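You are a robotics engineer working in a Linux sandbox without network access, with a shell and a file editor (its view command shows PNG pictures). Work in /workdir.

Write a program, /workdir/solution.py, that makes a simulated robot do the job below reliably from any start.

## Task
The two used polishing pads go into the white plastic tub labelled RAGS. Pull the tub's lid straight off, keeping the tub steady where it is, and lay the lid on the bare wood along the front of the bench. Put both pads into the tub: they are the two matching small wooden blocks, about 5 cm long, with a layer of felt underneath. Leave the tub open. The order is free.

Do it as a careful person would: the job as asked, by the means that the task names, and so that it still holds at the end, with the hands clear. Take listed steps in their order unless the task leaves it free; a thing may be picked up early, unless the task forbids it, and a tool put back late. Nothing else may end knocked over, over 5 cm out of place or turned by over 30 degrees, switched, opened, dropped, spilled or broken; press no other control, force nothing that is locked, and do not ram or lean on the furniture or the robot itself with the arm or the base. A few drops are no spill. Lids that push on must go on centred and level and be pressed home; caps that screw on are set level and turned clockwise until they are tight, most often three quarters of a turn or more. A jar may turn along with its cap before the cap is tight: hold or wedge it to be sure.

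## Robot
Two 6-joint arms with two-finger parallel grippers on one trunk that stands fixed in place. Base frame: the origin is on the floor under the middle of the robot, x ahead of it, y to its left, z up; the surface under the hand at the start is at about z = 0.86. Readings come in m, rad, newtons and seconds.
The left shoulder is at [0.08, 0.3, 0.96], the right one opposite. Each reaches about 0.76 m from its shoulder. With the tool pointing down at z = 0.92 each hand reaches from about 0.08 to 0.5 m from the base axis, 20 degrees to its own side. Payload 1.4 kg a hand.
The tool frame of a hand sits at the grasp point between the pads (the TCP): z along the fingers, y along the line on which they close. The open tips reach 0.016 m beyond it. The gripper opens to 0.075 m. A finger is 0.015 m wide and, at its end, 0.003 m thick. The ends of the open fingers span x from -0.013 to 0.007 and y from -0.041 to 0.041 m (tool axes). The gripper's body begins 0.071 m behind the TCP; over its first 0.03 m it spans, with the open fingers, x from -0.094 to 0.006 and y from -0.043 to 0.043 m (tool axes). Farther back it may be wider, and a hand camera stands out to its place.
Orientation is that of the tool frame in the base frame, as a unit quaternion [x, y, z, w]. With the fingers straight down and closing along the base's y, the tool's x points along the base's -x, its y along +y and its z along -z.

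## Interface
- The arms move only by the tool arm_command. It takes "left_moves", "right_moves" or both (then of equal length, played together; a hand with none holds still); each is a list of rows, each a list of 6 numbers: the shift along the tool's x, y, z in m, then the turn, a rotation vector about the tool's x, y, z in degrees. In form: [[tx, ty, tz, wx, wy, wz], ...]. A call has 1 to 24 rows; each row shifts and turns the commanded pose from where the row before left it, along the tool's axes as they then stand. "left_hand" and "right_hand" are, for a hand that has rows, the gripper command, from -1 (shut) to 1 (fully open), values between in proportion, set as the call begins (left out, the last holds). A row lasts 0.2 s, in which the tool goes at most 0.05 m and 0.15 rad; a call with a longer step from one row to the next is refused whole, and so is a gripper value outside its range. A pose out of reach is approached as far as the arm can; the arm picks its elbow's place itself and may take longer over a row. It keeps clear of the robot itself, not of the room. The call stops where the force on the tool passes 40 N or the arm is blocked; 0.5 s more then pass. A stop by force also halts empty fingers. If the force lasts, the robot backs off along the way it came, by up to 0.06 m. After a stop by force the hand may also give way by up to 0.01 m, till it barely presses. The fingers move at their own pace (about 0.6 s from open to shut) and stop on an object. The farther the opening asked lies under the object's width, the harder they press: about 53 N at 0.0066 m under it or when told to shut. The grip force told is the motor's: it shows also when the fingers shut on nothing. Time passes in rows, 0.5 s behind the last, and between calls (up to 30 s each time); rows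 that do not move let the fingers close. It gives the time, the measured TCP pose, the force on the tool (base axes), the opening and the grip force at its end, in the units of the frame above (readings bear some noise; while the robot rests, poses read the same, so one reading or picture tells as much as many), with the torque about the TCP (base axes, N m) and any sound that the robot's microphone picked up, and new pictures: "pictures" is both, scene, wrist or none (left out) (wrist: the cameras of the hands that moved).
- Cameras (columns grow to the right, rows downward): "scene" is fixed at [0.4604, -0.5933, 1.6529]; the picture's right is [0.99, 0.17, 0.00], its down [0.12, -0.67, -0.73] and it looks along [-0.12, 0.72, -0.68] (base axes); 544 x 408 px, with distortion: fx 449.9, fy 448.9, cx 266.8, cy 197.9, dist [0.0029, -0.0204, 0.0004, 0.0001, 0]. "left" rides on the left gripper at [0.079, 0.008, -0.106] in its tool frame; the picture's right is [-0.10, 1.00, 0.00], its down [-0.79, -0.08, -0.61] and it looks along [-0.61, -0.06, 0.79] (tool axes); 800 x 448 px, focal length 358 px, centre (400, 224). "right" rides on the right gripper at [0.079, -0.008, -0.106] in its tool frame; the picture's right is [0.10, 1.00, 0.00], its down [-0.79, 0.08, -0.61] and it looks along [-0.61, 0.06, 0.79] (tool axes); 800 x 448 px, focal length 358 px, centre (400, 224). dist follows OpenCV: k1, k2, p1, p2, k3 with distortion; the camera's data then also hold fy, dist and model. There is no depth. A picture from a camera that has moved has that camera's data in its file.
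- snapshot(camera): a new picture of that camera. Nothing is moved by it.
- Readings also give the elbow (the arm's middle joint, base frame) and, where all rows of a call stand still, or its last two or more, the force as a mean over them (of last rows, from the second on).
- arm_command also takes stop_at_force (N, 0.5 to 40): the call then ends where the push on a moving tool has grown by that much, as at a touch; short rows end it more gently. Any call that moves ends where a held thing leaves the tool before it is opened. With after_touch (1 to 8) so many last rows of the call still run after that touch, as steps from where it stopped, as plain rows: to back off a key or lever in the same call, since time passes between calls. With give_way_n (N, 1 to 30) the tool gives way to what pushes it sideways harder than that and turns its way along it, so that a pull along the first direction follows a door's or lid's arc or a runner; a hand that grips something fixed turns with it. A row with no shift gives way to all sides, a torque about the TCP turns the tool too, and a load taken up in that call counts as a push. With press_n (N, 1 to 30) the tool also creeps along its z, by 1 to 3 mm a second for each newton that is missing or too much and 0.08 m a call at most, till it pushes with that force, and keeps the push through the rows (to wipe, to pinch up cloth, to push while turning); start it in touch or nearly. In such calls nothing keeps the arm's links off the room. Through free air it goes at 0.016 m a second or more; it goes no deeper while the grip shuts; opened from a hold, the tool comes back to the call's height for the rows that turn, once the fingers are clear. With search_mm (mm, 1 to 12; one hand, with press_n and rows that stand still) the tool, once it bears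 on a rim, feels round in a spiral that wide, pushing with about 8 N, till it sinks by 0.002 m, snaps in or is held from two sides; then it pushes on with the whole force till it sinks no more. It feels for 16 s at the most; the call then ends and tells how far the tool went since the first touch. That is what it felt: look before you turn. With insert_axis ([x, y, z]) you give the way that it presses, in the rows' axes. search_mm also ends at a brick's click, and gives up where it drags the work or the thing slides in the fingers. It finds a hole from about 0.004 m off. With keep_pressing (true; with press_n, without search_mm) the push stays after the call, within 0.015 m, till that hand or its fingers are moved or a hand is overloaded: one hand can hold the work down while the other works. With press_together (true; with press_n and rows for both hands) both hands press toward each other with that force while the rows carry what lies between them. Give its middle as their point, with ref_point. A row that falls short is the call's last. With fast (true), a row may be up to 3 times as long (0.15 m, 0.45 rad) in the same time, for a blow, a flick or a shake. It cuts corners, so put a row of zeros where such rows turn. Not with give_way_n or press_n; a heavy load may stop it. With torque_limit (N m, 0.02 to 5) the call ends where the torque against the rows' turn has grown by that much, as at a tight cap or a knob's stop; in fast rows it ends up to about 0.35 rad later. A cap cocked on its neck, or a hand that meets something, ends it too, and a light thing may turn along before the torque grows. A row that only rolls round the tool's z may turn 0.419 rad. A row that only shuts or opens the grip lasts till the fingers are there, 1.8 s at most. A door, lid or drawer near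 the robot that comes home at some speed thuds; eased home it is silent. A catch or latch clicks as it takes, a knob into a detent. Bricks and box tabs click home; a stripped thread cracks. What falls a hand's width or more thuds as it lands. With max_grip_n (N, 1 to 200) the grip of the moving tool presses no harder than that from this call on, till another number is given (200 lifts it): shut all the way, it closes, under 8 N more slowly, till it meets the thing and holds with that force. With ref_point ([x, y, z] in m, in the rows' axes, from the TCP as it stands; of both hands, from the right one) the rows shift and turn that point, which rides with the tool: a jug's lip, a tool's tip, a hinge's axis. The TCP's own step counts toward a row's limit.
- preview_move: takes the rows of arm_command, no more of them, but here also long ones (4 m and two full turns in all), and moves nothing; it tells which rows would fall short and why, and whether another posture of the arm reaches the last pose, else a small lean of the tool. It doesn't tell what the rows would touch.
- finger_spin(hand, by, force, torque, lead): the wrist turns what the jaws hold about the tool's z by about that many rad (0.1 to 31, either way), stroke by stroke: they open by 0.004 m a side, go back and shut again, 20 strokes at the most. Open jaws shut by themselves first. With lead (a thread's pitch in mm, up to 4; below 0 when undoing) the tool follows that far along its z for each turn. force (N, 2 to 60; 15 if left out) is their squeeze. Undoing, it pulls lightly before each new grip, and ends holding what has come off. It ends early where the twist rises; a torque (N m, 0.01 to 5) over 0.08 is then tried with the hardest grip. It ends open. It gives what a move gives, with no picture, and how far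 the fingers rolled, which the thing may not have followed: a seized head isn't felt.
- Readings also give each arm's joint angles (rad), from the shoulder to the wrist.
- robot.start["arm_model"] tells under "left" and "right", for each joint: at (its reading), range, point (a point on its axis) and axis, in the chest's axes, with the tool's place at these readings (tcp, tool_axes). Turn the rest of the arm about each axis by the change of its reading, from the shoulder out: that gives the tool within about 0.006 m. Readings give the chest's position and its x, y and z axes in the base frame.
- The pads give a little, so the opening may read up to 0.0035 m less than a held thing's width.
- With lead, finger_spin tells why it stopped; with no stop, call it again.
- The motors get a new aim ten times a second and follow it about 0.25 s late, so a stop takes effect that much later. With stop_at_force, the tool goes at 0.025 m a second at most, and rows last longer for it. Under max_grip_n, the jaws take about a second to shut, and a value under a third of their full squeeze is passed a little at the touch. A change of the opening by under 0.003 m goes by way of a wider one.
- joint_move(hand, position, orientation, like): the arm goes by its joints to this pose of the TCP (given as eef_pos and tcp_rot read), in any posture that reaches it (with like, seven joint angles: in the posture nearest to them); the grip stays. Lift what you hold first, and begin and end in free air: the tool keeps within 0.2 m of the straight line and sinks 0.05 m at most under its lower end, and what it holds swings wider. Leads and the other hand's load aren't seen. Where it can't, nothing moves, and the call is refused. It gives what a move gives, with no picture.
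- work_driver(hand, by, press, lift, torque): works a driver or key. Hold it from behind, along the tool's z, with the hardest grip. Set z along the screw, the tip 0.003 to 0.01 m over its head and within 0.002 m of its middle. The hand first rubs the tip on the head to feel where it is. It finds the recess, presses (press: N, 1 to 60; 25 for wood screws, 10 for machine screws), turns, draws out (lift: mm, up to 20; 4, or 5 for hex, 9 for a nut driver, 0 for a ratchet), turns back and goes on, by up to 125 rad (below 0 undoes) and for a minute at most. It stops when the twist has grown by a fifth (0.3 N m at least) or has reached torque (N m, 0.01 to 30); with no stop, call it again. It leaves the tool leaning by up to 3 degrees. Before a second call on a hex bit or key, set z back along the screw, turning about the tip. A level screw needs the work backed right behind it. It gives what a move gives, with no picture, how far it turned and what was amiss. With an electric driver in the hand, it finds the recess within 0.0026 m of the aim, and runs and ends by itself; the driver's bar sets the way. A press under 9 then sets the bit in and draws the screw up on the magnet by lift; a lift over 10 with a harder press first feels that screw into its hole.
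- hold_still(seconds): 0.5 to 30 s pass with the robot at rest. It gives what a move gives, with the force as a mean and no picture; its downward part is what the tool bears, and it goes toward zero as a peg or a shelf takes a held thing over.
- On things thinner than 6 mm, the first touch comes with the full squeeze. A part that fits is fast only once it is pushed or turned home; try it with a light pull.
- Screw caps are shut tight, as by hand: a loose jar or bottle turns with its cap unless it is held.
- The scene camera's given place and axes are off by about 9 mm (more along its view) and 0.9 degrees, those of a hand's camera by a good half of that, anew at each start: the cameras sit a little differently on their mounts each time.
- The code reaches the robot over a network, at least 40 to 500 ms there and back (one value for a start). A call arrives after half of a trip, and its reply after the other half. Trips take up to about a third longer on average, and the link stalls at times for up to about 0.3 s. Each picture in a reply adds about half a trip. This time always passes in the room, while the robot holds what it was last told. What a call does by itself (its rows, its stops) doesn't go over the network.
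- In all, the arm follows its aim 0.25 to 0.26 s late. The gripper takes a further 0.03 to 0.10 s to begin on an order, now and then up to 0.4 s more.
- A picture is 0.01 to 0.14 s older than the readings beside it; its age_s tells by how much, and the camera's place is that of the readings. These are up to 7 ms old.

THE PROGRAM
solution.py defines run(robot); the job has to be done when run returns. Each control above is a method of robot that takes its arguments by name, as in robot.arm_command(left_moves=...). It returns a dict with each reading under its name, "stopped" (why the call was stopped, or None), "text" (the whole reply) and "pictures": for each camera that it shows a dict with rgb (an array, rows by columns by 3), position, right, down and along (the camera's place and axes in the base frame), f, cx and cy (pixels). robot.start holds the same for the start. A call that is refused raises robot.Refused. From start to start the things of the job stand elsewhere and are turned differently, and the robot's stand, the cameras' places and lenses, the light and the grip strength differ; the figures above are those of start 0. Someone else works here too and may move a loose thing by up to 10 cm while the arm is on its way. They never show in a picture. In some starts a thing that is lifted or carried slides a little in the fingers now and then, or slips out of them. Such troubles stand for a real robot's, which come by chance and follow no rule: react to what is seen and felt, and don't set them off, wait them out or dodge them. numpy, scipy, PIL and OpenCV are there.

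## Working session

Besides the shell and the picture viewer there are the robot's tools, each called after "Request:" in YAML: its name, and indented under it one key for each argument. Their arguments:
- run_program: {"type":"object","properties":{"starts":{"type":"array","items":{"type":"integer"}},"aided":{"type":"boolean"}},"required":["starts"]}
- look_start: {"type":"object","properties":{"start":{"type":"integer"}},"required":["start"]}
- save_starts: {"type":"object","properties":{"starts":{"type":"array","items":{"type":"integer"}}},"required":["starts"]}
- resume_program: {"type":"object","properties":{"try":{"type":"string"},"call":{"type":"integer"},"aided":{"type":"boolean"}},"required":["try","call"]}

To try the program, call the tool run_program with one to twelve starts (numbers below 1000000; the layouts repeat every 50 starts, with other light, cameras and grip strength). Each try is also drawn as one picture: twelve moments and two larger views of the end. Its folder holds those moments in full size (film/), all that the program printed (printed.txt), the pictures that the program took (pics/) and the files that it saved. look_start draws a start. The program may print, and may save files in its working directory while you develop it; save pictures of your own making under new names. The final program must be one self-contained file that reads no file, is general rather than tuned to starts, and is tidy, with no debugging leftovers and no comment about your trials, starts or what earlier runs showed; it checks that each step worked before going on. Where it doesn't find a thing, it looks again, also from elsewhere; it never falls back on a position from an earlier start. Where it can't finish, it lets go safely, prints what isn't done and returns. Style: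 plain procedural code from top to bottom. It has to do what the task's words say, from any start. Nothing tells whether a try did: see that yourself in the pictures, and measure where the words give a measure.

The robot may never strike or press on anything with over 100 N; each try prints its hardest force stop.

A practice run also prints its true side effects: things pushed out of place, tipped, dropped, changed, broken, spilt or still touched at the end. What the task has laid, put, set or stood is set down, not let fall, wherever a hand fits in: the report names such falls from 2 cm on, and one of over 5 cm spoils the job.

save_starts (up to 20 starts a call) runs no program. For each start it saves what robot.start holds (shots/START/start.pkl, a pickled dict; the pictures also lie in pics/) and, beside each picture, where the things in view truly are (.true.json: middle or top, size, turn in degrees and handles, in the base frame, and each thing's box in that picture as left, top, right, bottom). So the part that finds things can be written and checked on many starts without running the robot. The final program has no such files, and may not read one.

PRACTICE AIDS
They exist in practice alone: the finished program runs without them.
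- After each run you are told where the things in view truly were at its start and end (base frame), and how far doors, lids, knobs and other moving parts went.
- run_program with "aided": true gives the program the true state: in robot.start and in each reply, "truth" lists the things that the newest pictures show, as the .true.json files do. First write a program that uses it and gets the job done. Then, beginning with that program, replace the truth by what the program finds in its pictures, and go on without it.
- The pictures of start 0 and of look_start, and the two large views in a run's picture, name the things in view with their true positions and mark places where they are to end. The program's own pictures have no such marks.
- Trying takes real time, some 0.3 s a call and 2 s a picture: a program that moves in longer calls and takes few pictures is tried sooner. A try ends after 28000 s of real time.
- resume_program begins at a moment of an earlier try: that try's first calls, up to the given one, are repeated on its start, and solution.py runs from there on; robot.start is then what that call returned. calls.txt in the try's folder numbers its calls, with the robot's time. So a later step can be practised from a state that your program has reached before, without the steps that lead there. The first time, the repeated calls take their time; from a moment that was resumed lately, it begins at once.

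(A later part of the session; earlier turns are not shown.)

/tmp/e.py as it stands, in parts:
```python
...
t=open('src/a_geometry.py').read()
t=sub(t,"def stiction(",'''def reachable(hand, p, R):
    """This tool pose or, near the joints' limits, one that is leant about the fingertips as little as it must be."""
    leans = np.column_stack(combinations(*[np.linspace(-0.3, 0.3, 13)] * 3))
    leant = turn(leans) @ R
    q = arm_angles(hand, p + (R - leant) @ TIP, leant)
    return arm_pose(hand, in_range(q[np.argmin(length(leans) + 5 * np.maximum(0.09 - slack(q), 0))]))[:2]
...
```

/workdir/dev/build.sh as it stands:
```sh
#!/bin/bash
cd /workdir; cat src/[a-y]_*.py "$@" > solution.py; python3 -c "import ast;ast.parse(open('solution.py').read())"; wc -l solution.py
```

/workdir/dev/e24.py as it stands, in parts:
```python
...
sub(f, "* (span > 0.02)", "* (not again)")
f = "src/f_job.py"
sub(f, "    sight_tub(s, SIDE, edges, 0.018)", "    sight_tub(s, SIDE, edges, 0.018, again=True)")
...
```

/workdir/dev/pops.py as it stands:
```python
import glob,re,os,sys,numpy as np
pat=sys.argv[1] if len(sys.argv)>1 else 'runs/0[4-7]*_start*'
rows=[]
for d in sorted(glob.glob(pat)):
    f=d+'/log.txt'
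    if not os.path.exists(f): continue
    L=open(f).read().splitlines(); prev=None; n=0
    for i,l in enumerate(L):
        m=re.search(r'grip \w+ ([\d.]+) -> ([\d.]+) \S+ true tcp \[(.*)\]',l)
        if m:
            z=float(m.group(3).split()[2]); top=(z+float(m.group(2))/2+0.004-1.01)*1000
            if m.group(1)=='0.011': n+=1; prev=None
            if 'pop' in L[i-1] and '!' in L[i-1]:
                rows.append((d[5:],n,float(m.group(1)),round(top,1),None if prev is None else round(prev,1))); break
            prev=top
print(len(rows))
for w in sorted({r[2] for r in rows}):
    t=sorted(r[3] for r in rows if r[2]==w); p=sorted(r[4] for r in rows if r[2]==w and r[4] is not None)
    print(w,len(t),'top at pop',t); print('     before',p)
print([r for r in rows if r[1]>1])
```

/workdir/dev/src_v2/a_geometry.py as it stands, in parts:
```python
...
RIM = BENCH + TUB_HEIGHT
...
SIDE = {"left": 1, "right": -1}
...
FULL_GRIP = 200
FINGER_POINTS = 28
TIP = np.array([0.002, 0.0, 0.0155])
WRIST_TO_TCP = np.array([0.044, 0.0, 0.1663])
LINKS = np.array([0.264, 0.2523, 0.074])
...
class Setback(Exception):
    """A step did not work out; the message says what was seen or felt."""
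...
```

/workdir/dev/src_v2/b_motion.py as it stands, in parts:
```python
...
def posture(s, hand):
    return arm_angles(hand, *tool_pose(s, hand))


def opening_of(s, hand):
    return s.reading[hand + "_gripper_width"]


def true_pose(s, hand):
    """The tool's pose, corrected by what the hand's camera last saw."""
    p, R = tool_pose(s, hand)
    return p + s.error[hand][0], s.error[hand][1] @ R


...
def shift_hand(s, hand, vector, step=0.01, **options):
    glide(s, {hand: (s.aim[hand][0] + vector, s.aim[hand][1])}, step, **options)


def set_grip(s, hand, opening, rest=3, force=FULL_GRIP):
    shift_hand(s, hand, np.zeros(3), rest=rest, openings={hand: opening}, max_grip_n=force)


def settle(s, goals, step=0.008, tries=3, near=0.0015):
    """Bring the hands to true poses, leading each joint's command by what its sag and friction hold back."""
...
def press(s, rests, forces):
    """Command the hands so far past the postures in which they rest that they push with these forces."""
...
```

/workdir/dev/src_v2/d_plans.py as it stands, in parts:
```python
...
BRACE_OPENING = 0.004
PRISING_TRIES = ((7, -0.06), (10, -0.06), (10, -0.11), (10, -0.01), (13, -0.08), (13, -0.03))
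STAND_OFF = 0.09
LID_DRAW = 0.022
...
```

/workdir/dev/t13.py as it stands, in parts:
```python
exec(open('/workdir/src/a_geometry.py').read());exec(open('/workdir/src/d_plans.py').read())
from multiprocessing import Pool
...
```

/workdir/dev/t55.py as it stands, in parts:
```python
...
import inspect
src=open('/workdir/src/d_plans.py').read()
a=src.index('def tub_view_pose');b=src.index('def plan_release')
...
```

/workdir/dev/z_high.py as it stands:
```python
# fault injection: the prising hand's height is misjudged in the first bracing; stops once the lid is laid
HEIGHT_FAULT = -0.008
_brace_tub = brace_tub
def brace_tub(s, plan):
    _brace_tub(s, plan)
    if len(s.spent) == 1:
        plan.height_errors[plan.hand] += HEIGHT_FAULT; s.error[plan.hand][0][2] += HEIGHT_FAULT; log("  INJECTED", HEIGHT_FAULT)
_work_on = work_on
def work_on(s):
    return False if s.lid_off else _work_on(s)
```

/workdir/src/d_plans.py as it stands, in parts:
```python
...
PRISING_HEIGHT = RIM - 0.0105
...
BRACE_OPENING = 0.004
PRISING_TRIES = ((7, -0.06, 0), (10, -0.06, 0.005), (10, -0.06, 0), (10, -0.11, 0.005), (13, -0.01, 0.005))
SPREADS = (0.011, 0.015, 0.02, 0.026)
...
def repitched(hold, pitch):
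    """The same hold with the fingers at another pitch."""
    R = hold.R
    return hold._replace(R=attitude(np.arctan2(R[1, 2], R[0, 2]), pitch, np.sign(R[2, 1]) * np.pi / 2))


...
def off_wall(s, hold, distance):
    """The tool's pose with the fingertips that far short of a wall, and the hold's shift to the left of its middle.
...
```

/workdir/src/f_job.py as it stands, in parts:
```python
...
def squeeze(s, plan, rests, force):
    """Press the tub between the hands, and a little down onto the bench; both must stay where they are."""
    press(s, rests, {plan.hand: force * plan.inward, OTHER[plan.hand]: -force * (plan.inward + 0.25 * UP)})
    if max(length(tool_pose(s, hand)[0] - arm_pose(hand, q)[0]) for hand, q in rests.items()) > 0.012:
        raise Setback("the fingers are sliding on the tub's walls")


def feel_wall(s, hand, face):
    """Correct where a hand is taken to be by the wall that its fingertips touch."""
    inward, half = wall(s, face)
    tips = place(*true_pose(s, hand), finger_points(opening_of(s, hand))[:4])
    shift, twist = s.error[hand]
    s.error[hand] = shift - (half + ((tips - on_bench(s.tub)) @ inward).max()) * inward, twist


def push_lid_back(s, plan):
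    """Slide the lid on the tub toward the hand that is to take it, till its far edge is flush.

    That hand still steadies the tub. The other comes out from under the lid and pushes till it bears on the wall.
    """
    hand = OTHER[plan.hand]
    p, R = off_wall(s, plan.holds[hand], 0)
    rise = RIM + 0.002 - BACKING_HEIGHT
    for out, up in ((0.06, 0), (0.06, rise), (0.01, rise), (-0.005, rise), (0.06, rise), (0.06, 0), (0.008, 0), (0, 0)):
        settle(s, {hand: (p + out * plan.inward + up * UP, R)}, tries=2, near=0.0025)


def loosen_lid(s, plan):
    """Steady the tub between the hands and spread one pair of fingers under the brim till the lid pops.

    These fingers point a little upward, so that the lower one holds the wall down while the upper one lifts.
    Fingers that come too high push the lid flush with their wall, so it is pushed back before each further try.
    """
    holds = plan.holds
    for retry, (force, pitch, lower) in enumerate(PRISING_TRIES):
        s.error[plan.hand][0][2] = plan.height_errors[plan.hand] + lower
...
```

```bash
cd /workdir && cp dev/src_v2/d_plans.py dev/src_v2/f_job.py src/ && grep -n "def finger_points" -A14 src/a_geometry.py && grep -n "lid_loose" src/b_motion.py && python3 - <<'E'
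p='src/d_plans.py'; t=open(p).read()
old="PRISING_TRIES = ((7, -0.06), (10, -0.06), (10, -0.11), (10, -0.01), (13, -0.08), (13, -0.03))\n"
new="PRISING_TRIES = ((7, -0.06, 0.007), (10, -0.06, 0.007), (10, -0.06, 0), (10, -0.11, 0), (13, -0.03, 0))\nSPREADS = (0.011, 0.015, 0.019, 0.023, 0.027)\n"
assert old in t; open(p,'w').write(t.replace(old,new))
p='src/f_job.py'; t=open(p).read()
a=t.index("def loosen_lid"); b=t.index("def push_lid_back")
loosen='''def spread_fingers(s, plan):
    """Spread the prising fingers step by step till the lid pops, which also tells how high they truly are."""
    hand = plan.hand
    for opening in SPREADS:
        set_grip(s, hand, opening, rest=1)
        if s.lid_loose:
            top = true_pose(s, hand)[0][2] + opening_of(s, hand) / 2 + FINGERTIP
            plan.height_errors[hand] += np.clip(top, RIM - 0.001, RIM + 0.005) - top
            s.error[hand][0][2] = plan.height_errors[hand]
            return


def loosen_lid(s, plan):
    """Steady the tub between the hands and spread one pair of fingers under the brim till the lid pops.

    These fingers point a little upward, so that the lower one holds the wall down while the upper one lifts.
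    They begin low, since a finger that met the lid's edge would push it flush and leave no brim to lift.
    """
    holds = dict(plan.holds)
    for force, pitch, lower in PRISING_TRIES:
        holds[plan.hand] = repitched(plan.holds[plan.hand], pitch)._replace(height=PRISING_HEIGHT - lower)
        for distance, tries, near in ((0.009, 3, 0.0015), (0, 2, 0.0025)):
            settle(s, {hand: off_wall(s, hold, distance) for hand, hold in holds.items()}, tries=tries, near=near)
        rests = {hand: posture(s, hand) for hand in SIDE}
        try:
            squeeze(s, plan, rests, 4)
            if not s.lid_loose:
                squeeze(s, plan, rests, force)
                spread_fingers(s, plan)
            if s.lid_loose:  # a lid that is only just out of its seat snaps back
                set_grip(s, plan.hand, opening_of(s, plan.hand) + 0.007, rest=1)
            squeeze(s, plan, rests, 2)
            for hand, hold in holds.items():
                feel_wall(s, hand, hold.face)
        finally:
            press(s, rests, {hand: np.zeros(3) for hand in SIDE})
        if s.lid_loose:
            return
        shift_hand(s, plan.hand, -0.008 * plan.inward, rest=0)
        set_grip(s, plan.hand, BRACE_OPENING, rest=1)
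    raise Setback("the lid has not come loose")


'''
open(p,'w').write(t[:a]+loosen+t[b:])
p='src/a_geometry.py'; t=open(p).read()
open(p,'w').write(t.replace("FINGER_POINTS = 28\n","FINGER_POINTS = 28\nFINGERTIP = 0.003\n"))
E
sed -i 's/^HEIGHT_FAULT = .*/HEIGHT_FAULT = 0.0/' dev/z_high.py; dev/build.sh dev/z_log.py dev/z_high.py
```

```text
179:def finger_points(opening):
180-    """Points along the edges of both fingers, tip first, in tool axes."""
181-    back = np.array([0.0, 0.012, 0.024, 0.036, 0.052, 0.07, 0.086])
182-    thickness = np.interp(back, [0, 0.028, 0.051, 0.086], [0.003, 0.007, 0.016, 0.027])
183-    flare = np.interp(back, [0, 0.015, 0.037, 0.086], [-0.004, -0.017, -0.031, -0.09])
184-    edges = [(0 * back + 0.008, thickness), (flare, thickness / 2)]
185-    points = np.array([np.column_stack([x, s * (opening / 2 + y), TIP[2] - back]) for x, y in edges for s in (1, -1)])
186-    return points.transpose(1, 0, 2).reshape(-1, 3)
187-
188-
189-def arm_spheres(hand, q, opening, load=()):
190-    """Centres and radii of spheres that cover the fingers, the hand, its load and the arm."""
191-    p, R, joints = arm_pose(hand, q)
192-    body = [[x, y, -0.086, 0.016] for x in (-0.08, -0.044, -0.008) for y in (-0.03, 0.03)]
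193-    body += [[-0.044, 0, -0.125, 0.04], [0.03, 0, -0.12, 0.014], [0.079, 0, -0.112, 0.02]]
38:        s.lid_loose = heard.rfind("pop") > heard.rfind("snap")
1725 solution.py
```

Request:
run_program:
  starts: [94,0,3,24,9,21,1,8]
  aided: true

```text
start 94: the program ran to its end; ended at 109 s after 60 calls; force stops 0; side effects: none; picture: runs/086_start94/film.png
truly, at the start (base frame, m): white tub middle [0.535, 0.038, 0.935], turned -137.0 degrees; bench front strip top [0.505, -0.7, 0.86], turned -90.0 degrees; felt oil pad middle [0.497, -0.323, 0.874], turned -109.0 degrees; felt wax pad middle [0.408, -0.097, 0.874], turned -25.0 degrees; guitar bridge middle [0.695, -0.265, 0.869], turned -10.0 degrees; white tub lid middle [0.535, 0.038, 1.014], turned -137.0 degrees; steel screw dish middle [0.695, -0.165, 0.872], turned -90.0 degrees; green buffing compound bar middle [0.753, -0.318, 0.871], turned -84.0 degrees; pickup selector switch middle [0.75, -0.434, 0.967], turned to -0.0 degrees (shut -22.0, open 22.0); old toothbrush middle [0.765, -0.17, 0.871], turned -88.0 degrees; bone nut blank middle [0.735, 0.045, 0.866], turned -82.0 degrees
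truly, at the end (base frame, m): white tub middle [0.535, 0.037, 0.935], turned -136.0 degrees; bench front strip top [0.505, -0.7, 0.86], turned -90.0 degrees; felt oil pad middle [0.497, -0.323, 0.874], turned -109.0 degrees; felt wax pad middle [0.408, -0.097, 0.874], turned -25.0 degrees; white tub lid middle [0.511, 0.268, 0.863], turned -86.0 degrees
truly, parts that move: pickup selector switch turns from -22 (shut) to 22 (open) degrees: -0 at the start, -0 to -0 on the way, -0 at the end; first new fret slides from 0 (shut) to 2 (open) mm: 0 at the start, 0 to 0 on the way, 0 at the end; A tuning key turns from 0 (shut) to 360 (open) degrees: -0 at the start, -0 to -0 on the way, -0 at the end; low E tuning key turns from 0 (shut) to 360 (open) degrees: -0 at the start, -0 to -0 on the way, -0 at the end; second new fret slides from 0 (shut) to 2 (open) mm: 0 at the start, 0 to 0 on the way, 0 at the end; third new fret slides from 0 (shut) to 2 (open) mm: 0 at the start, 0 to 0 on the way, 0 at the end; D tuning key turns from 0 (shut) to 360 (open) degrees: -0 at the start, -0 to -0 on the way, -0 at the end
Not done for certain: the lid is off, but it has not been seen lying wholly on the bare wood.
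Not done: only 0 of the two pads are known to be in the tub.

start 0: the program ran to its end; ended at 116 s after 62 calls; force stops 0; side effects: none; picture: runs/086_start0/film.png
truly, at the start (base frame, m): white tub middle [0.524, 0.17, 0.935], turned -88.0 degrees; felt oil pad middle [0.523, -0.16, 0.874], turned 135.0 degrees; felt wax pad middle [0.426, -0.061, 0.874], turned 110.0 degrees; white tub lid middle [0.524, 0.17, 1.014], turned -88.0 degrees; oil dish middle [0.695, 0.23, 0.874], turned -90.0 degrees; sanding block middle [0.715, 0.32, 0.878], turned -2.0 degrees; guitar bridge middle [0.695, -0.165, 0.869], turned -10.0 degrees; green buffing compound bar middle [0.753, -0.218, 0.871], turned -84.0 degrees; bone nut blank middle [0.735, 0.145, 0.866], turned -82.0 degrees; steel screw dish middle [0.695, -0.065, 0.872], turned -90.0 degrees; practice fingerboard middle [0.745, 0.515, 0.875], turned -90.0 degrees; D tuning key middle [0.799, 0.215, 0.905], turned to -0.0 degrees (shut 0.0, open 360.0); A tuning key middle [0.799, 0.18, 0.914], turned to -0.0 degrees (shut 0.0, open 360.0); fret hammer middle [0.775, 0.425, 0.87], turned 0.0 degrees; low E tuning key middle [0.799, 0.145, 0.922], turned to -0.0 degrees (shut 0.0, open 360.0); old toothbrush middle [0.765, -0.07, 0.871], turned -88.0 degrees
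truly, at the end (base frame, m): white tub middle [0.526, 0.172, 0.935], turned -87.0 degrees; bench front strip top [0.505, -0.6, 0.86], turned -90.0 degrees; felt oil pad middle [0.523, -0.16, 0.874], turned 135.0 degrees; felt wax pad middle [0.426, -0.061, 0.874], turned 110.0 degrees; white tub lid middle [0.511, -0.324, 0.863], turned -180.0 degrees
truly, parts that move: D tuning key turns from 0 (shut) to 360 (open) degrees: -0 at the start, -0 to -0 on the way, -0 at the end; A tuning key turns from 0 (shut) to 360 (open) degrees: -0 at the start, -0 to -0 on the way, -0 at the end; low E tuning key turns from 0 (shut) to 360 (open) degrees: -0 at the start, -0 to -0 on the way, -0 at the end; high E tuning key turns from 0 (shut) to 360 (open) degrees: 0 at the start, 0 to 0 on the way, 0 at the end; first new fret slides from 0 (shut) to 2 (open) mm: 0 at the start, 0 to 0 on the way, 0 at the end; B tuning key turns from 0 (shut) to 360 (open) degrees: 0 at the start, 0 to 0 on the way, 0 at the end; G tuning key turns from 0 (shut) to 360 (open) degrees: 0 at the start, 0 to 0 on the way, 0 at the end
Not done for certain: the lid is off, but it has not been seen lying wholly on the bare wood.
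Not done: only 0 of the two pads are known to be in the tub.

start 3: the program ran to its end; ended at 135 s after 63 calls; force stops 0; side effects: none; picture: runs/086_start3/film.png
truly, at the start (base frame, m): white tub middle [0.549, 0.024, 0.935], turned -73.0 degrees; felt oil pad middle [0.604, -0.259, 0.874], turned -95.0 degrees; felt wax pad middle [0.521, -0.281, 0.874], turned 28.0 degrees; guitar bridge middle [0.695, -0.215, 0.869], turned -10.0 degrees; first new fret middle [0.667, 0.465, 0.894], slid to 0.0 (shut 0.0, open 0.002); sanding block middle [0.715, 0.27, 0.878], turned -2.0 degrees; oil dish middle [0.695, 0.18, 0.874], turned -90.0 degrees; white tub lid middle [0.549, 0.024, 1.014], turned -73.0 degrees; second new fret middle [0.701, 0.465, 0.894], slid to 0.0 (shut 0.0, open 0.002); steel screw dish middle [0.695, -0.115, 0.872], turned -90.0 degrees; green buffing compound bar middle [0.753, -0.268, 0.871], turned -84.0 degrees; third new fret middle [0.733, 0.465, 0.894], slid to 0.0 (shut 0.0, open 0.002); practice fingerboard middle [0.745, 0.465, 0.875], turned -90.0 degrees; bone nut blank middle [0.735, 0.095, 0.866], turned -82.0 degrees; fret hammer middle [0.775, 0.375, 0.87], turned 0.0 degrees; old toothbrush middle [0.765, -0.12, 0.871], turned -88.0 degrees
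truly, at the end (base frame, m): white tub middle [0.551, 0.023, 0.935], turned -74.0 degrees; bench front strip top [0.505, -0.65, 0.86], turned -90.0 degrees; felt oil pad middle [0.604, -0.259, 0.874], turned -95.0 degrees; felt wax pad middle [0.521, -0.281, 0.874], turned 28.0 degrees; white tub lid middle [0.501, 0.234, 0.863], turned -79.0 degrees; first new fret middle [0.667, 0.465, 0.894], slid to 0.0 (shut 0.0, open 0.002)
truly, parts that move: first new fret slides from 0 (shut) to 2 (open) mm: 0 at the start, 0 to 0 on the way, 0 at the end; second new fret slides from 0 (shut) to 2 (open) mm: 0 at the start, 0 to 0 on the way, 0 at the end; third new fret slides from 0 (shut) to 2 (open) mm: 0 at the start, 0 to 0 on the way, 0 at the end; D tuning key turns from 0 (shut) to 360 (open) degrees: -0 at the start, -0 to -0 on the way, -0 at the end; A tuning key turns from 0 (shut) to 360 (open) degrees: -0 at the start, -0 to -0 on the way, -0 at the end; low E tuning key turns from 0 (shut) to 360 (open) degrees: -0 at the start, -0 to -0 on the way, -0 at the end; pickup selector switch turns from -22 (shut) to 22 (open) degrees: -0 at the start, -0 to -0 on the way, -0 at the end; high E tuning key turns from 0 (shut) to 360 (open) degrees: 0 at the start, 0 to 0 on the way, 0 at the end
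Not done for certain: the lid is off, but it has not been seen lying wholly on the bare wood.
Not done: only 0 of the two pads are known to be in the tub.

start 24: the program ran to its end; ended at 106 s after 61 calls; force stops 0; side effects: none; picture: runs/086_start24/film.png
truly, at the start (base frame, m): white tub middle [0.525, 0.17, 0.935], turned -139.0 degrees; bench front strip top [0.505, -0.6, 0.86], turned -90.0 degrees; felt oil pad middle [0.58, -0.203, 0.874], turned 86.0 degrees; felt wax pad middle [0.469, -0.132, 0.874], turned 104.0 degrees; white tub lid middle [0.525, 0.17, 1.014], turned -139.0 degrees; guitar bridge middle [0.695, -0.165, 0.869], turned -10.0 degrees; green buffing compound bar middle [0.753, -0.218, 0.871], turned -84.0 degrees; pickup screw middle [0.688, -0.065, 0.869], turned -77.0 degrees; pickup screw middle [0.699, -0.068, 0.869], turned -109.0 degrees; steel screw dish middle [0.695, -0.065, 0.872], turned -90.0 degrees; practice fingerboard middle [0.745, 0.515, 0.875], turned -90.0 degrees; old toothbrush middle [0.765, -0.07, 0.871], turned -88.0 degrees
truly, at the end (base frame, m): white tub middle [0.526, 0.171, 0.935], turned -138.0 degrees; bench front strip top [0.505, -0.6, 0.86], turned -90.0 degrees; felt oil pad middle [0.58, -0.203, 0.874], turned 86.0 degrees; felt wax pad middle [0.469, -0.132, 0.874], turned 104.0 degrees; white tub lid middle [0.501, -0.349, 0.863], turned -180.0 degrees
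truly, parts that move: A tuning key turns from 0 (shut) to 360 (open) degrees: -0 at the start, -0 to -0 on the way, -0 at the end; D tuning key turns from 0 (shut) to 360 (open) degrees: -0 at the start, -0 to -0 on the way, -0 at the end; first new fret slides from 0 (shut) to 2 (open) mm: 0 at the start, 0 to 0 on the way, 0 at the end; low E tuning key turns from 0 (shut) to 360 (open) degrees: -0 at the start, -0 to -0 on the way, -0 at the end
Not done for certain: the lid is off, but it has not been seen lying wholly on the bare wood.
Not done: only 0 of the two pads are known to be in the tub.

start 9: the program ran to its end; ended at 111 s after 65 calls; force stops 0; side effects: none; picture: runs/086_start9/film.png
truly, at the start (base frame, m): white tub middle [0.539, 0.089, 0.935], turned 58.0 degrees; felt oil pad middle [0.578, -0.123, 0.874], turned -178.0 degrees; felt wax pad middle [0.42, -0.066, 0.874], turned -54.0 degrees; white tub lid middle [0.539, 0.089, 1.014], turned 58.0 degrees; first new fret middle [0.667, 0.415, 0.894], slid to 0.0 (shut 0.0, open 0.002); guitar bridge middle [0.695, -0.265, 0.869], turned -10.0 degrees; second new fret middle [0.701, 0.415, 0.894], slid to 0.0 (shut 0.0, open 0.002); steel screw dish middle [0.695, -0.165, 0.872], turned -90.0 degrees; sanding block middle [0.715, 0.22, 0.878], turned -2.0 degrees; oil dish middle [0.695, 0.13, 0.874], turned -90.0 degrees; green buffing compound bar middle [0.753, -0.318, 0.871], turned -84.0 degrees; third new fret middle [0.733, 0.415, 0.894], slid to 0.0 (shut 0.0, open 0.002); practice fingerboard middle [0.745, 0.415, 0.875], turned -90.0 degrees; old toothbrush middle [0.765, -0.17, 0.871], turned -88.0 degrees; fret hammer middle [0.775, 0.325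, 0.87], turned 0.0 degrees; bone nut blank middle [0.735, 0.045, 0.866], turned -82.0 degrees
truly, at the end (base frame, m): white tub middle [0.541, 0.093, 0.935], turned 58.0 degrees; bench front strip top [0.505, -0.7, 0.86], turned -90.0 degrees; felt oil pad middle [0.578, -0.123, 0.874], turned -178.0 degrees; felt wax pad middle [0.42, -0.066, 0.874], turned -54.0 degrees; white tub lid middle [0.5, -0.27, 0.863], turned 69.0 degrees
truly, parts that move: first new fret slides from 0 (shut) to 2 (open) mm: 0 at the start, 0 to 0 on the way, 0 at the end; second new fret slides from 0 (shut) to 2 (open) mm: 0 at the start, 0 to 0 on the way, 0 at the end; third new fret slides from 0 (shut) to 2 (open) mm: 0 at the start, 0 to 0 on the way, 0 at the end; low E tuning key turns from 0 (shut) to 360 (open) degrees: -0 at the start, -0 to -0 on the way, -0 at the end; A tuning key turns from 0 (shut) to 360 (open) degrees: -0 at the start, -0 to -0 on the way, -0 at the end; D tuning key turns from 0 (shut) to 360 (open) degrees: -0 at the start, -0 to -0 on the way, -0 at the end
Not done for certain: the lid is off, but it has not been seen lying wholly on the bare wood.
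Not done: only 0 of the two pads are known to be in the tub.

start 21: the program ran to its end; ended at 110 s after 58 calls; force stops 0; side effects: none; picture: runs/086_start21/film.png
truly, at the start (base frame, m): white tub middle [0.487, -0.035, 0.935], turned -140.0 degrees; felt oil pad middle [0.472, -0.2, 0.874], turned -175.0 degrees; felt wax pad middle [0.537, -0.166, 0.874], turned 92.0 degrees; guitar bridge middle [0.645, -0.265, 0.869], turned -10.0 degrees; steel screw dish middle [0.645, -0.165, 0.872], turned -90.0 degrees; white tub lid middle [0.487, -0.035, 1.014], turned -140.0 degrees
truly, at the end (base frame, m): white tub middle [0.487, -0.036, 0.935], turned -140.0 degrees; bench front strip top [0.455, -0.7, 0.86], turned -90.0 degrees; felt oil pad middle [0.472, -0.2, 0.874], turned -175.0 degrees; felt wax pad middle [0.537, -0.166, 0.874], turned 92.0 degrees; white tub lid middle [0.449, 0.181, 0.863], turned -102.0 degrees
truly, parts that move: first new fret slides from 0 (shut) to 2 (open) mm: 0 at the start, 0 to 0 on the way, 0 at the end; second new fret slides from 0 (shut) to 2 (open) mm: 0 at the start, 0 to 0 on the way, 0 at the end; pickup selector switch turns from -22 (shut) to 22 (open) degrees: -0 at the start, -0 to -0 on the way, -0 at the end; low E tuning key turns from 0 (shut) to 360 (open) degrees: -0 at the start, -0 to -0 on the way, -0 at the end; A tuning key turns from 0 (shut) to 360 (open) degrees: -0 at the start, -0 to -0 on the way, -0 at the end; D tuning key turns from 0 (shut) to 360 (open) degrees: -0 at the start, -0 to -0 on the way, -0 at the end
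Not done for certain: the lid is off, but it has not been seen lying wholly on the bare wood.
Not done: only 0 of the two pads are known to be in the tub.

start 1: the program ran to its end; ended at 126 s after 63 calls; force stops 0; side effects: none; picture: runs/086_start1/film.png
truly, at the start (base frame, m): white tub middle [0.504, 0.07, 0.935], turned -154.0 degrees; felt oil pad middle [0.55, -0.181, 0.874], turned -114.0 degrees; felt wax pad middle [0.471, -0.132, 0.874], turned 111.0 degrees; white tub lid middle [0.504, 0.07, 1.014], turned -154.0 degrees; oil dish middle [0.695, 0.23, 0.874], turned -90.0 degrees; sanding block middle [0.715, 0.32, 0.878], turned -2.0 degrees; guitar bridge middle [0.695, -0.165, 0.869], turned -10.0 degrees; pickup selector switch middle [0.75, -0.334, 0.967], turned to -0.0 degrees (shut -22.0, open 22.0); green buffing compound bar middle [0.753, -0.218, 0.871], turned -84.0 degrees; bone nut blank middle [0.735, 0.145, 0.866], turned -82.0 degrees; steel screw dish middle [0.695, -0.065, 0.872], turned -90.0 degrees; practice fingerboard middle [0.745, 0.515, 0.875], turned -90.0 degrees; D tuning key middle [0.799, 0.215, 0.905], turned to -0.0 degrees (shut 0.0, open 360.0); A tuning key middle [0.799, 0.18, 0.914], turned to -0.0 degrees (shut 0.0, open 360.0); low E tuning key middle [0.799, 0.145, 0.922], turned to -0.0 degrees (shut 0.0, open 360.0); old toothbrush middle [0.765, -0.07, 0.871], turned -88.0 degrees
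truly, at the end (base frame, m): white tub middle [0.506, 0.068, 0.935], turned -152.0 degrees; bench front strip top [0.505, -0.6, 0.86], turned -90.0 degrees; felt oil pad middle [0.55, -0.181, 0.874], turned -114.0 degrees; felt wax pad middle [0.471, -0.132, 0.874], turned 111.0 degrees; white tub lid middle [0.512, 0.278, 0.863], turned -86.0 degrees
truly, parts that move: pickup selector switch turns from -22 (shut) to 22 (open) degrees: -0 at the start, -0 to -0 on the way, -0 at the end; D tuning key turns from 0 (shut) to 360 (open) degrees: -0 at the start, -0 to -0 on the way, -0 at the end; A tuning key turns from 0 (shut) to 360 (open) degrees: -0 at the start, -0 to -0 on the way, -0 at the end; low E tuning key turns from 0 (shut) to 360 (open) degrees: -0 at the start, -0 to -0 on the way, -0 at the end; first new fret slides from 0 (shut) to 2 (open) mm: 0 at the start, 0 to 0 on the way, 0 at the end; second new fret slides from 0 (shut) to 2 (open) mm: 0 at the start, 0 to 0 on the way, 0 at the end; third new fret slides from 0 (shut) to 2 (open) mm: 0 at the start, 0 to 0 on the way, 0 at the end
Not done for certain: the lid is off, but it has not been seen lying wholly on the bare wood.
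Not done: only 0 of the two pads are known to be in the tub.

start 8: the program ran to its end; ended at 108 s after 63 calls; force stops 0; side effects: none; picture: runs/086_start8/film.png
truly, at the start (base frame, m): white tub middle [0.539, 0.138, 0.935], turned -141.0 degrees; felt oil pad middle [0.551, -0.169, 0.874], turned -137.0 degrees; felt wax pad middle [0.477, -0.147, 0.874], turned 161.0 degrees; white tub lid middle [0.539, 0.138, 1.014], turned -141.0 degrees; oil dish middle [0.695, 0.23, 0.874], turned -90.0 degrees; sanding block middle [0.715, 0.32, 0.878], turned -2.0 degrees; guitar bridge middle [0.695, -0.165, 0.869], turned -10.0 degrees; bone nut blank middle [0.735, 0.145, 0.866], turned -82.0 degrees; steel screw dish middle [0.695, -0.065, 0.872], turned -90.0 degrees; practice fingerboard middle [0.745, 0.515, 0.875], turned -90.0 degrees; D tuning key middle [0.799, 0.215, 0.905], turned to -0.0 degrees (shut 0.0, open 360.0); fret hammer middle [0.775, 0.425, 0.87], turned 0.0 degrees; A tuning key middle [0.799, 0.18, 0.914], turned to -0.0 degrees (shut 0.0, open 360.0); low E tuning key middle [0.799, 0.145, 0.922], turned to -0.0 degrees (shut 0.0, open 360.0); old toothbrush middle [0.765, -0.07, 0.871], turned -88.0 degrees
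truly, at the end (base frame, m): white tub middle [0.542, 0.135, 0.935], turned -140.0 degrees; bench front strip top [0.505, -0.6, 0.86], turned -90.0 degrees; felt oil pad middle [0.551, -0.169, 0.874], turned -137.0 degrees; felt wax pad middle [0.477, -0.147, 0.874], turned 161.0 degrees; white tub lid middle [0.514, 0.334, 0.863], turned -85.0 degrees
truly, parts that move: D tuning key turns from 0 (shut) to 360 (open) degrees: -0 at the start, -0 to -0 on the way, -0 at the end; A tuning key turns from 0 (shut) to 360 (open) degrees: -0 at the start, -0 to -0 on the way, -0 at the end; low E tuning key turns from 0 (shut) to 360 (open) degrees: -0 at the start, -0 to -0 on the way, -0 at the end; first new fret slides from 0 (shut) to 2 (open) mm: 0 at the start, 0 to 0 on the way, 0 at the end; second new fret slides from 0 (shut) to 2 (open) mm: 0 at the start, 0 to 0 on the way, 0 at the end; third new fret slides from 0 (shut) to 2 (open) mm: 0 at the start, 0 to 0 on the way, 0 at the end; high E tuning key turns from 0 (shut) to 360 (open) degrees: 0 at the start, 0 to 0 on the way, 0 at the end; B tuning key turns from 0 (shut) to 360 (open) degrees: 0 at the start, 0 to 0 on the way, 0 at the end
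Not done for certain: the lid is off, but it has not been seen lying wholly on the bare wood.
Not done: only 0 of the two pads are known to be in the tub.
```

```bash
cd /workdir && cp dev/final_v2.py solution.py; python3 dev/pops.py 'runs/086*'; for d in runs/086*; do echo "== $d"; grep "after loosen\|after draw\|SETBACK\|  ! " $d/log.txt | sed 's/oil pad.*w \[/w [/' | cut -c1-150; done
```

```text
8
0.011 1 top at pop [-0.5]
     before []
0.015 2 top at pop [-4.4, -3.4]
     before [-6.9, -5.3]
0.019 1 top at pop [1.4]
     before [-1.5]
0.023 1 top at pop [1.2]
     before [-1.5]
0.027 3 top at pop [1.2, 1.3, 1.6]
     before [0.5, 0.7, 1.3]
[]
== runs/086_start0
[27 t=55]    ! None pop
[31 t=60]   after loosen_lid ite tub:[0.525, 0.172, 0.935]y-89t0 tub lid:[0.526, 0.172, 1.018]y-88t3 w [0.0038, 0.0259]
[43 t=78]   after draw_lid ite tub:[0.527, 0.173, 0.935]y-88t0 tub lid:[0.525, 0.156, 1.014]y-86t0 w [0.0038, 0.0262]
== runs/086_start1
[27 t=60]    ! None pop
[31 t=65]   after loosen_lid ite tub:[0.505, 0.068, 0.935]y-152t0 tub lid:[0.505, 0.068, 1.017]y-152t3 w [0.0338, 0.0045]
[42 t=82]   after draw_lid ite tub:[0.507, 0.068, 0.935]y-153t0 tub lid:[0.497, 0.084, 1.014]y-152t1 w [0.0255, 0.0045]
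== runs/086_start21
[23 t=51]    ! None pop
[27 t=56]   after loosen_lid ite tub:[0.486, -0.035, 0.935]y-141t0 tub lid:[0.485, -0.035, 1.017]y-141t3 w [0.022, 0.0038]
[39 t=73]   after draw_lid ite tub:[0.487, -0.037, 0.935]y-140t0 tub lid:[0.471, -0.018, 1.015]y-140t1 w [0.0262, 0.0038]
== runs/086_start24
[25 t=49]    ! None pop
[29 t=54]   after loosen_lid ite tub:[0.527, 0.171, 0.935]y-138t0 tub lid:[0.527, 0.171, 1.017]y-138t2 w [0.0042, 0.018]
[42 t=71]   after draw_lid ite tub:[0.527, 0.171, 0.935]y-138t0 tub lid:[0.51, 0.158, 1.014]y-138t0 w [0.0042, 0.0262]
== runs/086_start3
[26 t=62]    ! None pop
[30 t=68]   after loosen_lid ite tub:[0.55, 0.024, 0.935]y-73t0 tub lid:[0.55, 0.024, 1.017]y-73t3 w [0.0342, 0.0036]
[43 t=90]   after draw_lid ite tub:[0.551, 0.022, 0.935]y-74t0 tub lid:[0.543, 0.04, 1.014]y-73t0 w [0.026, 0.0036]
== runs/086_start8
[27 t=52]    ! None pop
[31 t=57]   after loosen_lid ite tub:[0.541, 0.136, 0.935]y-139t0 tub lid:[0.541, 0.136, 1.017]y-139t3 w [0.0335, 0.0047]
[44 t=74]   after draw_lid ite tub:[0.543, 0.135, 0.935]y-139t0 tub lid:[0.529, 0.148, 1.014]y-139t0 w [0.0264, 0.0047]
== runs/086_start9
[27 t=52]    ! None pop
[31 t=56]   after loosen_lid ite tub:[0.541, 0.093, 0.935]y58t0 tub lid:[0.541, 0.093, 1.017]y58t2 w [0.0044, 0.0297]
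[44 t=74]   after draw_lid ite tub:[0.543, 0.094, 0.935]y58t0 tub lid:[0.53, 0.079, 1.014]y58t0 w [0.0044, 0.0262]
== runs/086_start94
[23 t=49]    ! None pop
[27 t=54]   after loosen_lid ite tub:[0.537, 0.036, 0.935]y-139t0 tub lid:[0.536, 0.036, 1.017]y-138t4 w [0.0224, 0.0049]
[40 t=72]   after draw_lid ite tub:[0.535, 0.037, 0.935]y-135t0 tub lid:[0.526, 0.047, 1.015]y-136t2 w [0.0262, 0.0049]
```

```bash
cd /workdir && cmp solution.py dev/final_v2.py && echo "solution = v2"; sed -i 's/^SPREADS = .*/SPREADS = (0.011, 0.015, 0.019, 0.023, 0.027, 0.031)/' src/d_plans.py; diff -r dev/src_v2 src | grep -v __pycache__ | head -70; sed -i 's/^HEIGHT_FAULT = .*/HEIGHT_FAULT = -0.008/' dev/z_high.py; dev/build.sh dev/z_log.py dev/z_high.py
```

```text
solution = v2
diff -r dev/src_v2/a_geometry.py src/a_geometry.py
37a38
> FINGERTIP = 0.003
diff -r dev/src_v2/d_plans.py src/d_plans.py
8c8,9
< PRISING_TRIES = ((7, -0.06), (10, -0.06), (10, -0.11), (10, -0.01), (13, -0.08), (13, -0.03))
---
> PRISING_TRIES = ((7, -0.06, 0.007), (10, -0.06, 0.007), (10, -0.06, 0), (10, -0.11, 0), (13, -0.03, 0))
> SPREADS = (0.011, 0.015, 0.019, 0.023, 0.027, 0.031)
diff -r dev/src_v2/f_job.py src/f_job.py
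62a63,74
> def spread_fingers(s, plan):
>     """Spread the prising fingers step by step till the lid pops, which also tells how high they truly are."""
>     hand = plan.hand
>     for opening in SPREADS:
>         set_grip(s, hand, opening, rest=1)
>         if s.lid_loose:
>             top = true_pose(s, hand)[0][2] + opening_of(s, hand) / 2 + FINGERTIP
>             plan.height_errors[hand] += np.clip(top, RIM - 0.001, RIM + 0.005) - top
>             s.error[hand][0][2] = plan.height_errors[hand]
>             return
> 
> 
66a79
>     They begin low, since a finger that met the lid's edge would push it flush and leave no brim to lift.
68,70c81,83
<     holds = plan.holds
<     for force, pitch in PRISING_TRIES:
<         holds = {**holds, plan.hand: repitched(holds[plan.hand], pitch)}
---
>     holds = dict(plan.holds)
>     for force, pitch, lower in PRISING_TRIES:
>         holds[plan.hand] = repitched(plan.holds[plan.hand], pitch)._replace(height=PRISING_HEIGHT - lower)
78,80c91
<             for opening in (0.011, 0.015, 0.02):
<                 if not s.lid_loose:
<                     set_grip(s, plan.hand, opening, rest=1)
---
>                 spread_fingers(s, plan)
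1725 solution.py
```

Request:
run_program:
  starts: [0,3,9,21,1]
  aided: true

```text
start 0: the program ran to its end; ended at 109 s after 58 calls; force stops 0; side effects: none; picture: runs/087_start0/film.png
truly, at the start (base frame, m): white tub middle [0.524, 0.17, 0.935], turned -88.0 degrees; felt oil pad middle [0.523, -0.16, 0.874], turned 135.0 degrees; felt wax pad middle [0.426, -0.061, 0.874], turned 110.0 degrees; white tub lid middle [0.524, 0.17, 1.014], turned -88.0 degrees; oil dish middle [0.695, 0.23, 0.874], turned -90.0 degrees; sanding block middle [0.715, 0.32, 0.878], turned -2.0 degrees; guitar bridge middle [0.695, -0.165, 0.869], turned -10.0 degrees; green buffing compound bar middle [0.753, -0.218, 0.871], turned -84.0 degrees; bone nut blank middle [0.735, 0.145, 0.866], turned -82.0 degrees; steel screw dish middle [0.695, -0.065, 0.872], turned -90.0 degrees; practice fingerboard middle [0.745, 0.515, 0.875], turned -90.0 degrees; D tuning key middle [0.799, 0.215, 0.905], turned to -0.0 degrees (shut 0.0, open 360.0); A tuning key middle [0.799, 0.18, 0.914], turned to -0.0 degrees (shut 0.0, open 360.0); fret hammer middle [0.775, 0.425, 0.87], turned 0.0 degrees; low E tuning key middle [0.799, 0.145, 0.922], turned to -0.0 degrees (shut 0.0, open 360.0); old toothbrush middle [0.765, -0.07, 0.871], turned -88.0 degrees
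truly, at the end (base frame, m): white tub middle [0.524, 0.172, 0.935], turned -88.0 degrees; bench front strip top [0.505, -0.6, 0.86], turned -90.0 degrees; felt oil pad middle [0.523, -0.16, 0.874], turned 135.0 degrees; felt wax pad middle [0.426, -0.061, 0.874], turned 110.0 degrees; white tub lid middle [0.512, -0.321, 0.863], turned 180.0 degrees
truly, parts that move: D tuning key turns from 0 (shut) to 360 (open) degrees: -0 at the start, -0 to -0 on the way, -0 at the end; A tuning key turns from 0 (shut) to 360 (open) degrees: -0 at the start, -0 to -0 on the way, -0 at the end; low E tuning key turns from 0 (shut) to 360 (open) degrees: -0 at the start, -0 to -0 on the way, -0 at the end; high E tuning key turns from 0 (shut) to 360 (open) degrees: 0 at the start, 0 to 0 on the way, 0 at the end; first new fret slides from 0 (shut) to 2 (open) mm: 0 at the start, 0 to 0 on the way, 0 at the end; B tuning key turns from 0 (shut) to 360 (open) degrees: 0 at the start, 0 to 0 on the way, 0 at the end; G tuning key turns from 0 (shut) to 360 (open) degrees: 0 at the start, 0 to 0 on the way, 0 at the end
Not done for certain: the lid is off, but it has not been seen lying wholly on the bare wood.
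Not done: only 0 of the two pads are known to be in the tub.

start 3: the program ran to its end; ended at 134 s after 63 calls; force stops 0; side effects: none; picture: runs/087_start3/film.png
truly, at the start (base frame, m): white tub middle [0.549, 0.024, 0.935], turned -73.0 degrees; felt oil pad middle [0.604, -0.259, 0.874], turned -95.0 degrees; felt wax pad middle [0.521, -0.281, 0.874], turned 28.0 degrees; guitar bridge middle [0.695, -0.215, 0.869], turned -10.0 degrees; first new fret middle [0.667, 0.465, 0.894], slid to 0.0 (shut 0.0, open 0.002); sanding block middle [0.715, 0.27, 0.878], turned -2.0 degrees; oil dish middle [0.695, 0.18, 0.874], turned -90.0 degrees; white tub lid middle [0.549, 0.024, 1.014], turned -73.0 degrees; second new fret middle [0.701, 0.465, 0.894], slid to 0.0 (shut 0.0, open 0.002); steel screw dish middle [0.695, -0.115, 0.872], turned -90.0 degrees; green buffing compound bar middle [0.753, -0.268, 0.871], turned -84.0 degrees; third new fret middle [0.733, 0.465, 0.894], slid to 0.0 (shut 0.0, open 0.002); practice fingerboard middle [0.745, 0.465, 0.875], turned -90.0 degrees; bone nut blank middle [0.735, 0.095, 0.866], turned -82.0 degrees; fret hammer middle [0.775, 0.375, 0.87], turned 0.0 degrees; old toothbrush middle [0.765, -0.12, 0.871], turned -88.0 degrees
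truly, at the end (base frame, m): white tub middle [0.552, 0.024, 0.935], turned -72.0 degrees; bench front strip top [0.505, -0.65, 0.86], turned -90.0 degrees; felt oil pad middle [0.604, -0.259, 0.874], turned -95.0 degrees; felt wax pad middle [0.521, -0.281, 0.874], turned 28.0 degrees; white tub lid middle [0.501, 0.231, 0.863], turned -79.0 degrees; first new fret middle [0.667, 0.465, 0.894], slid to 0.0 (shut 0.0, open 0.002)
truly, parts that move: first new fret slides from 0 (shut) to 2 (open) mm: 0 at the start, 0 to 0 on the way, 0 at the end; second new fret slides from 0 (shut) to 2 (open) mm: 0 at the start, 0 to 0 on the way, 0 at the end; third new fret slides from 0 (shut) to 2 (open) mm: 0 at the start, 0 to 0 on the way, 0 at the end; D tuning key turns from 0 (shut) to 360 (open) degrees: -0 at the start, -0 to -0 on the way, -0 at the end; A tuning key turns from 0 (shut) to 360 (open) degrees: -0 at the start, -0 to -0 on the way, -0 at the end; low E tuning key turns from 0 (shut) to 360 (open) degrees: -0 at the start, -0 to -0 on the way, -0 at the end; pickup selector switch turns from -22 (shut) to 22 (open) degrees: -0 at the start, -0 to -0 on the way, -0 at the end; high E tuning key turns from 0 (shut) to 360 (open) degrees: 0 at the start, 0 to 0 on the way, 0 at the end
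Not done for certain: the lid is off, but it has not been seen lying wholly on the bare wood.
Not done: only 0 of the two pads are known to be in the tub.

start 9: the program ran to its end; ended at 113 s after 63 calls; force stops 0; side effects: none; picture: runs/087_start9/film.png
truly, at the start (base frame, m): white tub middle [0.539, 0.089, 0.935], turned 58.0 degrees; felt oil pad middle [0.578, -0.123, 0.874], turned -178.0 degrees; felt wax pad middle [0.42, -0.066, 0.874], turned -54.0 degrees; white tub lid middle [0.539, 0.089, 1.014], turned 58.0 degrees; first new fret middle [0.667, 0.415, 0.894], slid to 0.0 (shut 0.0, open 0.002); guitar bridge middle [0.695, -0.265, 0.869], turned -10.0 degrees; second new fret middle [0.701, 0.415, 0.894], slid to 0.0 (shut 0.0, open 0.002); steel screw dish middle [0.695, -0.165, 0.872], turned -90.0 degrees; sanding block middle [0.715, 0.22, 0.878], turned -2.0 degrees; oil dish middle [0.695, 0.13, 0.874], turned -90.0 degrees; green buffing compound bar middle [0.753, -0.318, 0.871], turned -84.0 degrees; third new fret middle [0.733, 0.415, 0.894], slid to 0.0 (shut 0.0, open 0.002); practice fingerboard middle [0.745, 0.415, 0.875], turned -90.0 degrees; old toothbrush middle [0.765, -0.17, 0.871], turned -88.0 degrees; fret hammer middle [0.775, 0.325, 0.87], turned 0.0 degrees; bone nut blank middle [0.735, 0.045, 0.866], turned -82.0 degrees
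truly, at the end (base frame, m): white tub middle [0.542, 0.091, 0.935], turned 58.0 degrees; bench front strip top [0.505, -0.7, 0.86], turned -90.0 degrees; felt oil pad middle [0.578, -0.123, 0.874], turned -178.0 degrees; felt wax pad middle [0.42, -0.066, 0.874], turned -54.0 degrees; white tub lid middle [0.52, 0.319, 0.863], turned 36.0 degrees
truly, parts that move: first new fret slides from 0 (shut) to 2 (open) mm: 0 at the start, 0 to 0 on the way, 0 at the end; second new fret slides from 0 (shut) to 2 (open) mm: 0 at the start, 0 to 0 on the way, 0 at the end; third new fret slides from 0 (shut) to 2 (open) mm: 0 at the start, 0 to 0 on the way, 0 at the end; low E tuning key turns from 0 (shut) to 360 (open) degrees: -0 at the start, -0 to -0 on the way, -0 at the end; A tuning key turns from 0 (shut) to 360 (open) degrees: -0 at the start, -0 to -0 on the way, -0 at the end; D tuning key turns from 0 (shut) to 360 (open) degrees: -0 at the start, -0 to -0 on the way, -0 at the end
Not done for certain: the lid is off, but it has not been seen lying wholly on the bare wood.
Not done: only 0 of the two pads are known to be in the tub.

start 21: the program ran to its end; ended at 110 s after 60 calls; force stops 0; side effects: none; picture: runs/087_start21/film.png
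truly, at the start (base frame, m): white tub middle [0.487, -0.035, 0.935], turned -140.0 degrees; felt oil pad middle [0.472, -0.2, 0.874], turned -175.0 degrees; felt wax pad middle [0.537, -0.166, 0.874], turned 92.0 degrees; guitar bridge middle [0.645, -0.265, 0.869], turned -10.0 degrees; steel screw dish middle [0.645, -0.165, 0.872], turned -90.0 degrees; white tub lid middle [0.487, -0.035, 1.014], turned -140.0 degrees
truly, at the end (base frame, m): white tub middle [0.491, -0.039, 0.935], turned -142.0 degrees; bench front strip top [0.455, -0.7, 0.86], turned -90.0 degrees; felt oil pad middle [0.472, -0.2, 0.874], turned -175.0 degrees; felt wax pad middle [0.537, -0.166, 0.874], turned 92.0 degrees; white tub lid middle [0.451, 0.179, 0.863], turned -105.0 degrees
truly, parts that move: first new fret slides from 0 (shut) to 2 (open) mm: 0 at the start, 0 to 0 on the way, 0 at the end; second new fret slides from 0 (shut) to 2 (open) mm: 0 at the start, 0 to 0 on the way, 0 at the end; pickup selector switch turns from -22 (shut) to 22 (open) degrees: -0 at the start, -0 to -0 on the way, -0 at the end; low E tuning key turns from 0 (shut) to 360 (open) degrees: -0 at the start, -0 to -0 on the way, -0 at the end; A tuning key turns from 0 (shut) to 360 (open) degrees: -0 at the start, -0 to -0 on the way, -0 at the end; D tuning key turns from 0 (shut) to 360 (open) degrees: -0 at the start, -0 to -0 on the way, -0 at the end
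Not done for certain: the lid is off, but it has not been seen lying wholly on the bare wood.
Not done: only 0 of the two pads are known to be in the tub.

start 1: the program ran to its end; ended at 119 s after 59 calls; force stops 0; side effects: none; picture: runs/087_start1/film.png
truly, at the start (base frame, m): white tub middle [0.504, 0.07, 0.935], turned -154.0 degrees; felt oil pad middle [0.55, -0.181, 0.874], turned -114.0 degrees; felt wax pad middle [0.471, -0.132, 0.874], turned 111.0 degrees; white tub lid middle [0.504, 0.07, 1.014], turned -154.0 degrees; oil dish middle [0.695, 0.23, 0.874], turned -90.0 degrees; sanding block middle [0.715, 0.32, 0.878], turned -2.0 degrees; guitar bridge middle [0.695, -0.165, 0.869], turned -10.0 degrees; pickup selector switch middle [0.75, -0.334, 0.967], turned to -0.0 degrees (shut -22.0, open 22.0); green buffing compound bar middle [0.753, -0.218, 0.871], turned -84.0 degrees; bone nut blank middle [0.735, 0.145, 0.866], turned -82.0 degrees; steel screw dish middle [0.695, -0.065, 0.872], turned -90.0 degrees; practice fingerboard middle [0.745, 0.515, 0.875], turned -90.0 degrees; D tuning key middle [0.799, 0.215, 0.905], turned to -0.0 degrees (shut 0.0, open 360.0); A tuning key middle [0.799, 0.18, 0.914], turned to -0.0 degrees (shut 0.0, open 360.0); low E tuning key middle [0.799, 0.145, 0.922], turned to -0.0 degrees (shut 0.0, open 360.0); old toothbrush middle [0.765, -0.07, 0.871], turned -88.0 degrees
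truly, at the end (base frame, m): white tub middle [0.506, 0.068, 0.935], turned -153.0 degrees; bench front strip top [0.505, -0.6, 0.86], turned -90.0 degrees; felt oil pad middle [0.55, -0.181, 0.874], turned -114.0 degrees; felt wax pad middle [0.471, -0.132, 0.874], turned 111.0 degrees; white tub lid middle [0.503, 0.273, 0.863], turned -88.0 degrees
truly, parts that move: pickup selector switch turns from -22 (shut) to 22 (open) degrees: -0 at the start, -0 to -0 on the way, -0 at the end; D tuning key turns from 0 (shut) to 360 (open) degrees: -0 at the start, -0 to -0 on the way, -0 at the end; A tuning key turns from 0 (shut) to 360 (open) degrees: -0 at the start, -0 to -0 on the way, -0 at the end; low E tuning key turns from 0 (shut) to 360 (open) degrees: -0 at the start, -0 to -0 on the way, -0 at the end; first new fret slides from 0 (shut) to 2 (open) mm: 0 at the start, 0 to 0 on the way, 0 at the end; second new fret slides from 0 (shut) to 2 (open) mm: 0 at the start, 0 to 0 on the way, 0 at the end; third new fret slides from 0 (shut) to 2 (open) mm: 0 at the start, 0 to 0 on the way, 0 at the end
Not done for certain: the lid is off, but it has not been seen lying wholly on the bare wood.
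Not done: only 0 of the two pads are known to be in the tub.
```

```bash
cd /workdir && cp dev/final_v2.py solution.py; python3 dev/pops.py 'runs/087*'; for d in runs/087*; do echo "== $d"; grep "after loosen\|after draw\|SETBACK\|  ! " $d/log.txt | sed 's/oil pad.*w \[/w [/' | cut -c1-150 | head -12; done
```

```text
5
0.011 2 top at pop [-6.5, -5.4]
     before []
0.015 1 top at pop [-8.6]
     before [-8.5]
0.019 2 top at pop [-4.4, -3.5]
     before [-6.9, -5.8]
[]
== runs/087_start0
[23 t=48]    ! None pop
[27 t=53]   after loosen_lid ite tub:[0.525, 0.172, 0.935]y-89t0 tub lid:[0.525, 0.171, 1.018]y-89t3 w [0.0038, 0.0182]
[39 t=71]   after draw_lid ite tub:[0.525, 0.173, 0.935]y-89t0 tub lid:[0.524, 0.156, 1.014]y-89t0 w [0.0038, 0.0262]
== runs/087_start1
[24 t=54]    ! None pop
[28 t=59]   after loosen_lid ite tub:[0.506, 0.068, 0.935]y-154t0 tub lid:[0.506, 0.068, 1.018]y-154t4 w [0.026, 0.0045]
[40 t=78]   after draw_lid ite tub:[0.507, 0.067, 0.935]y-153t0 tub lid:[0.496, 0.085, 1.014]y-155t1 w [0.0262, 0.0045]
== runs/087_start21
[24 t=50]    ! None pop
[28 t=55]   after loosen_lid ite tub:[0.49, -0.038, 0.935]y-144t0 tub lid:[0.49, -0.038, 1.018]y-145t4 w [0.022, 0.0038]
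[40 t=72]   after draw_lid ite tub:[0.491, -0.039, 0.935]y-142t0 tub lid:[0.475, -0.023, 1.014]y-145t0 w [0.0262, 0.0038]
== runs/087_start3
[26 t=60]    ! None pop
[30 t=66]   after loosen_lid ite tub:[0.552, 0.024, 0.935]y-72t0 tub lid:[0.552, 0.024, 1.017]y-72t3 w [0.0262, 0.0036]
[43 t=88]   after draw_lid ite tub:[0.553, 0.023, 0.935]y-72t0 tub lid:[0.543, 0.039, 1.015]y-73t1 w [0.0262, 0.0036]
== runs/087_start9
[25 t=50]    ! None pop
[29 t=56]   after loosen_lid ite tub:[0.542, 0.091, 0.935]y58t0 tub lid:[0.542, 0.091, 1.018]y58t3 w [0.0035, 0.0182]
[41 t=72]   after draw_lid ite tub:[0.543, 0.092, 0.935]y58t0 tub lid:[0.53, 0.076, 1.015]y58t1 w [0.0035, 0.0262]
```

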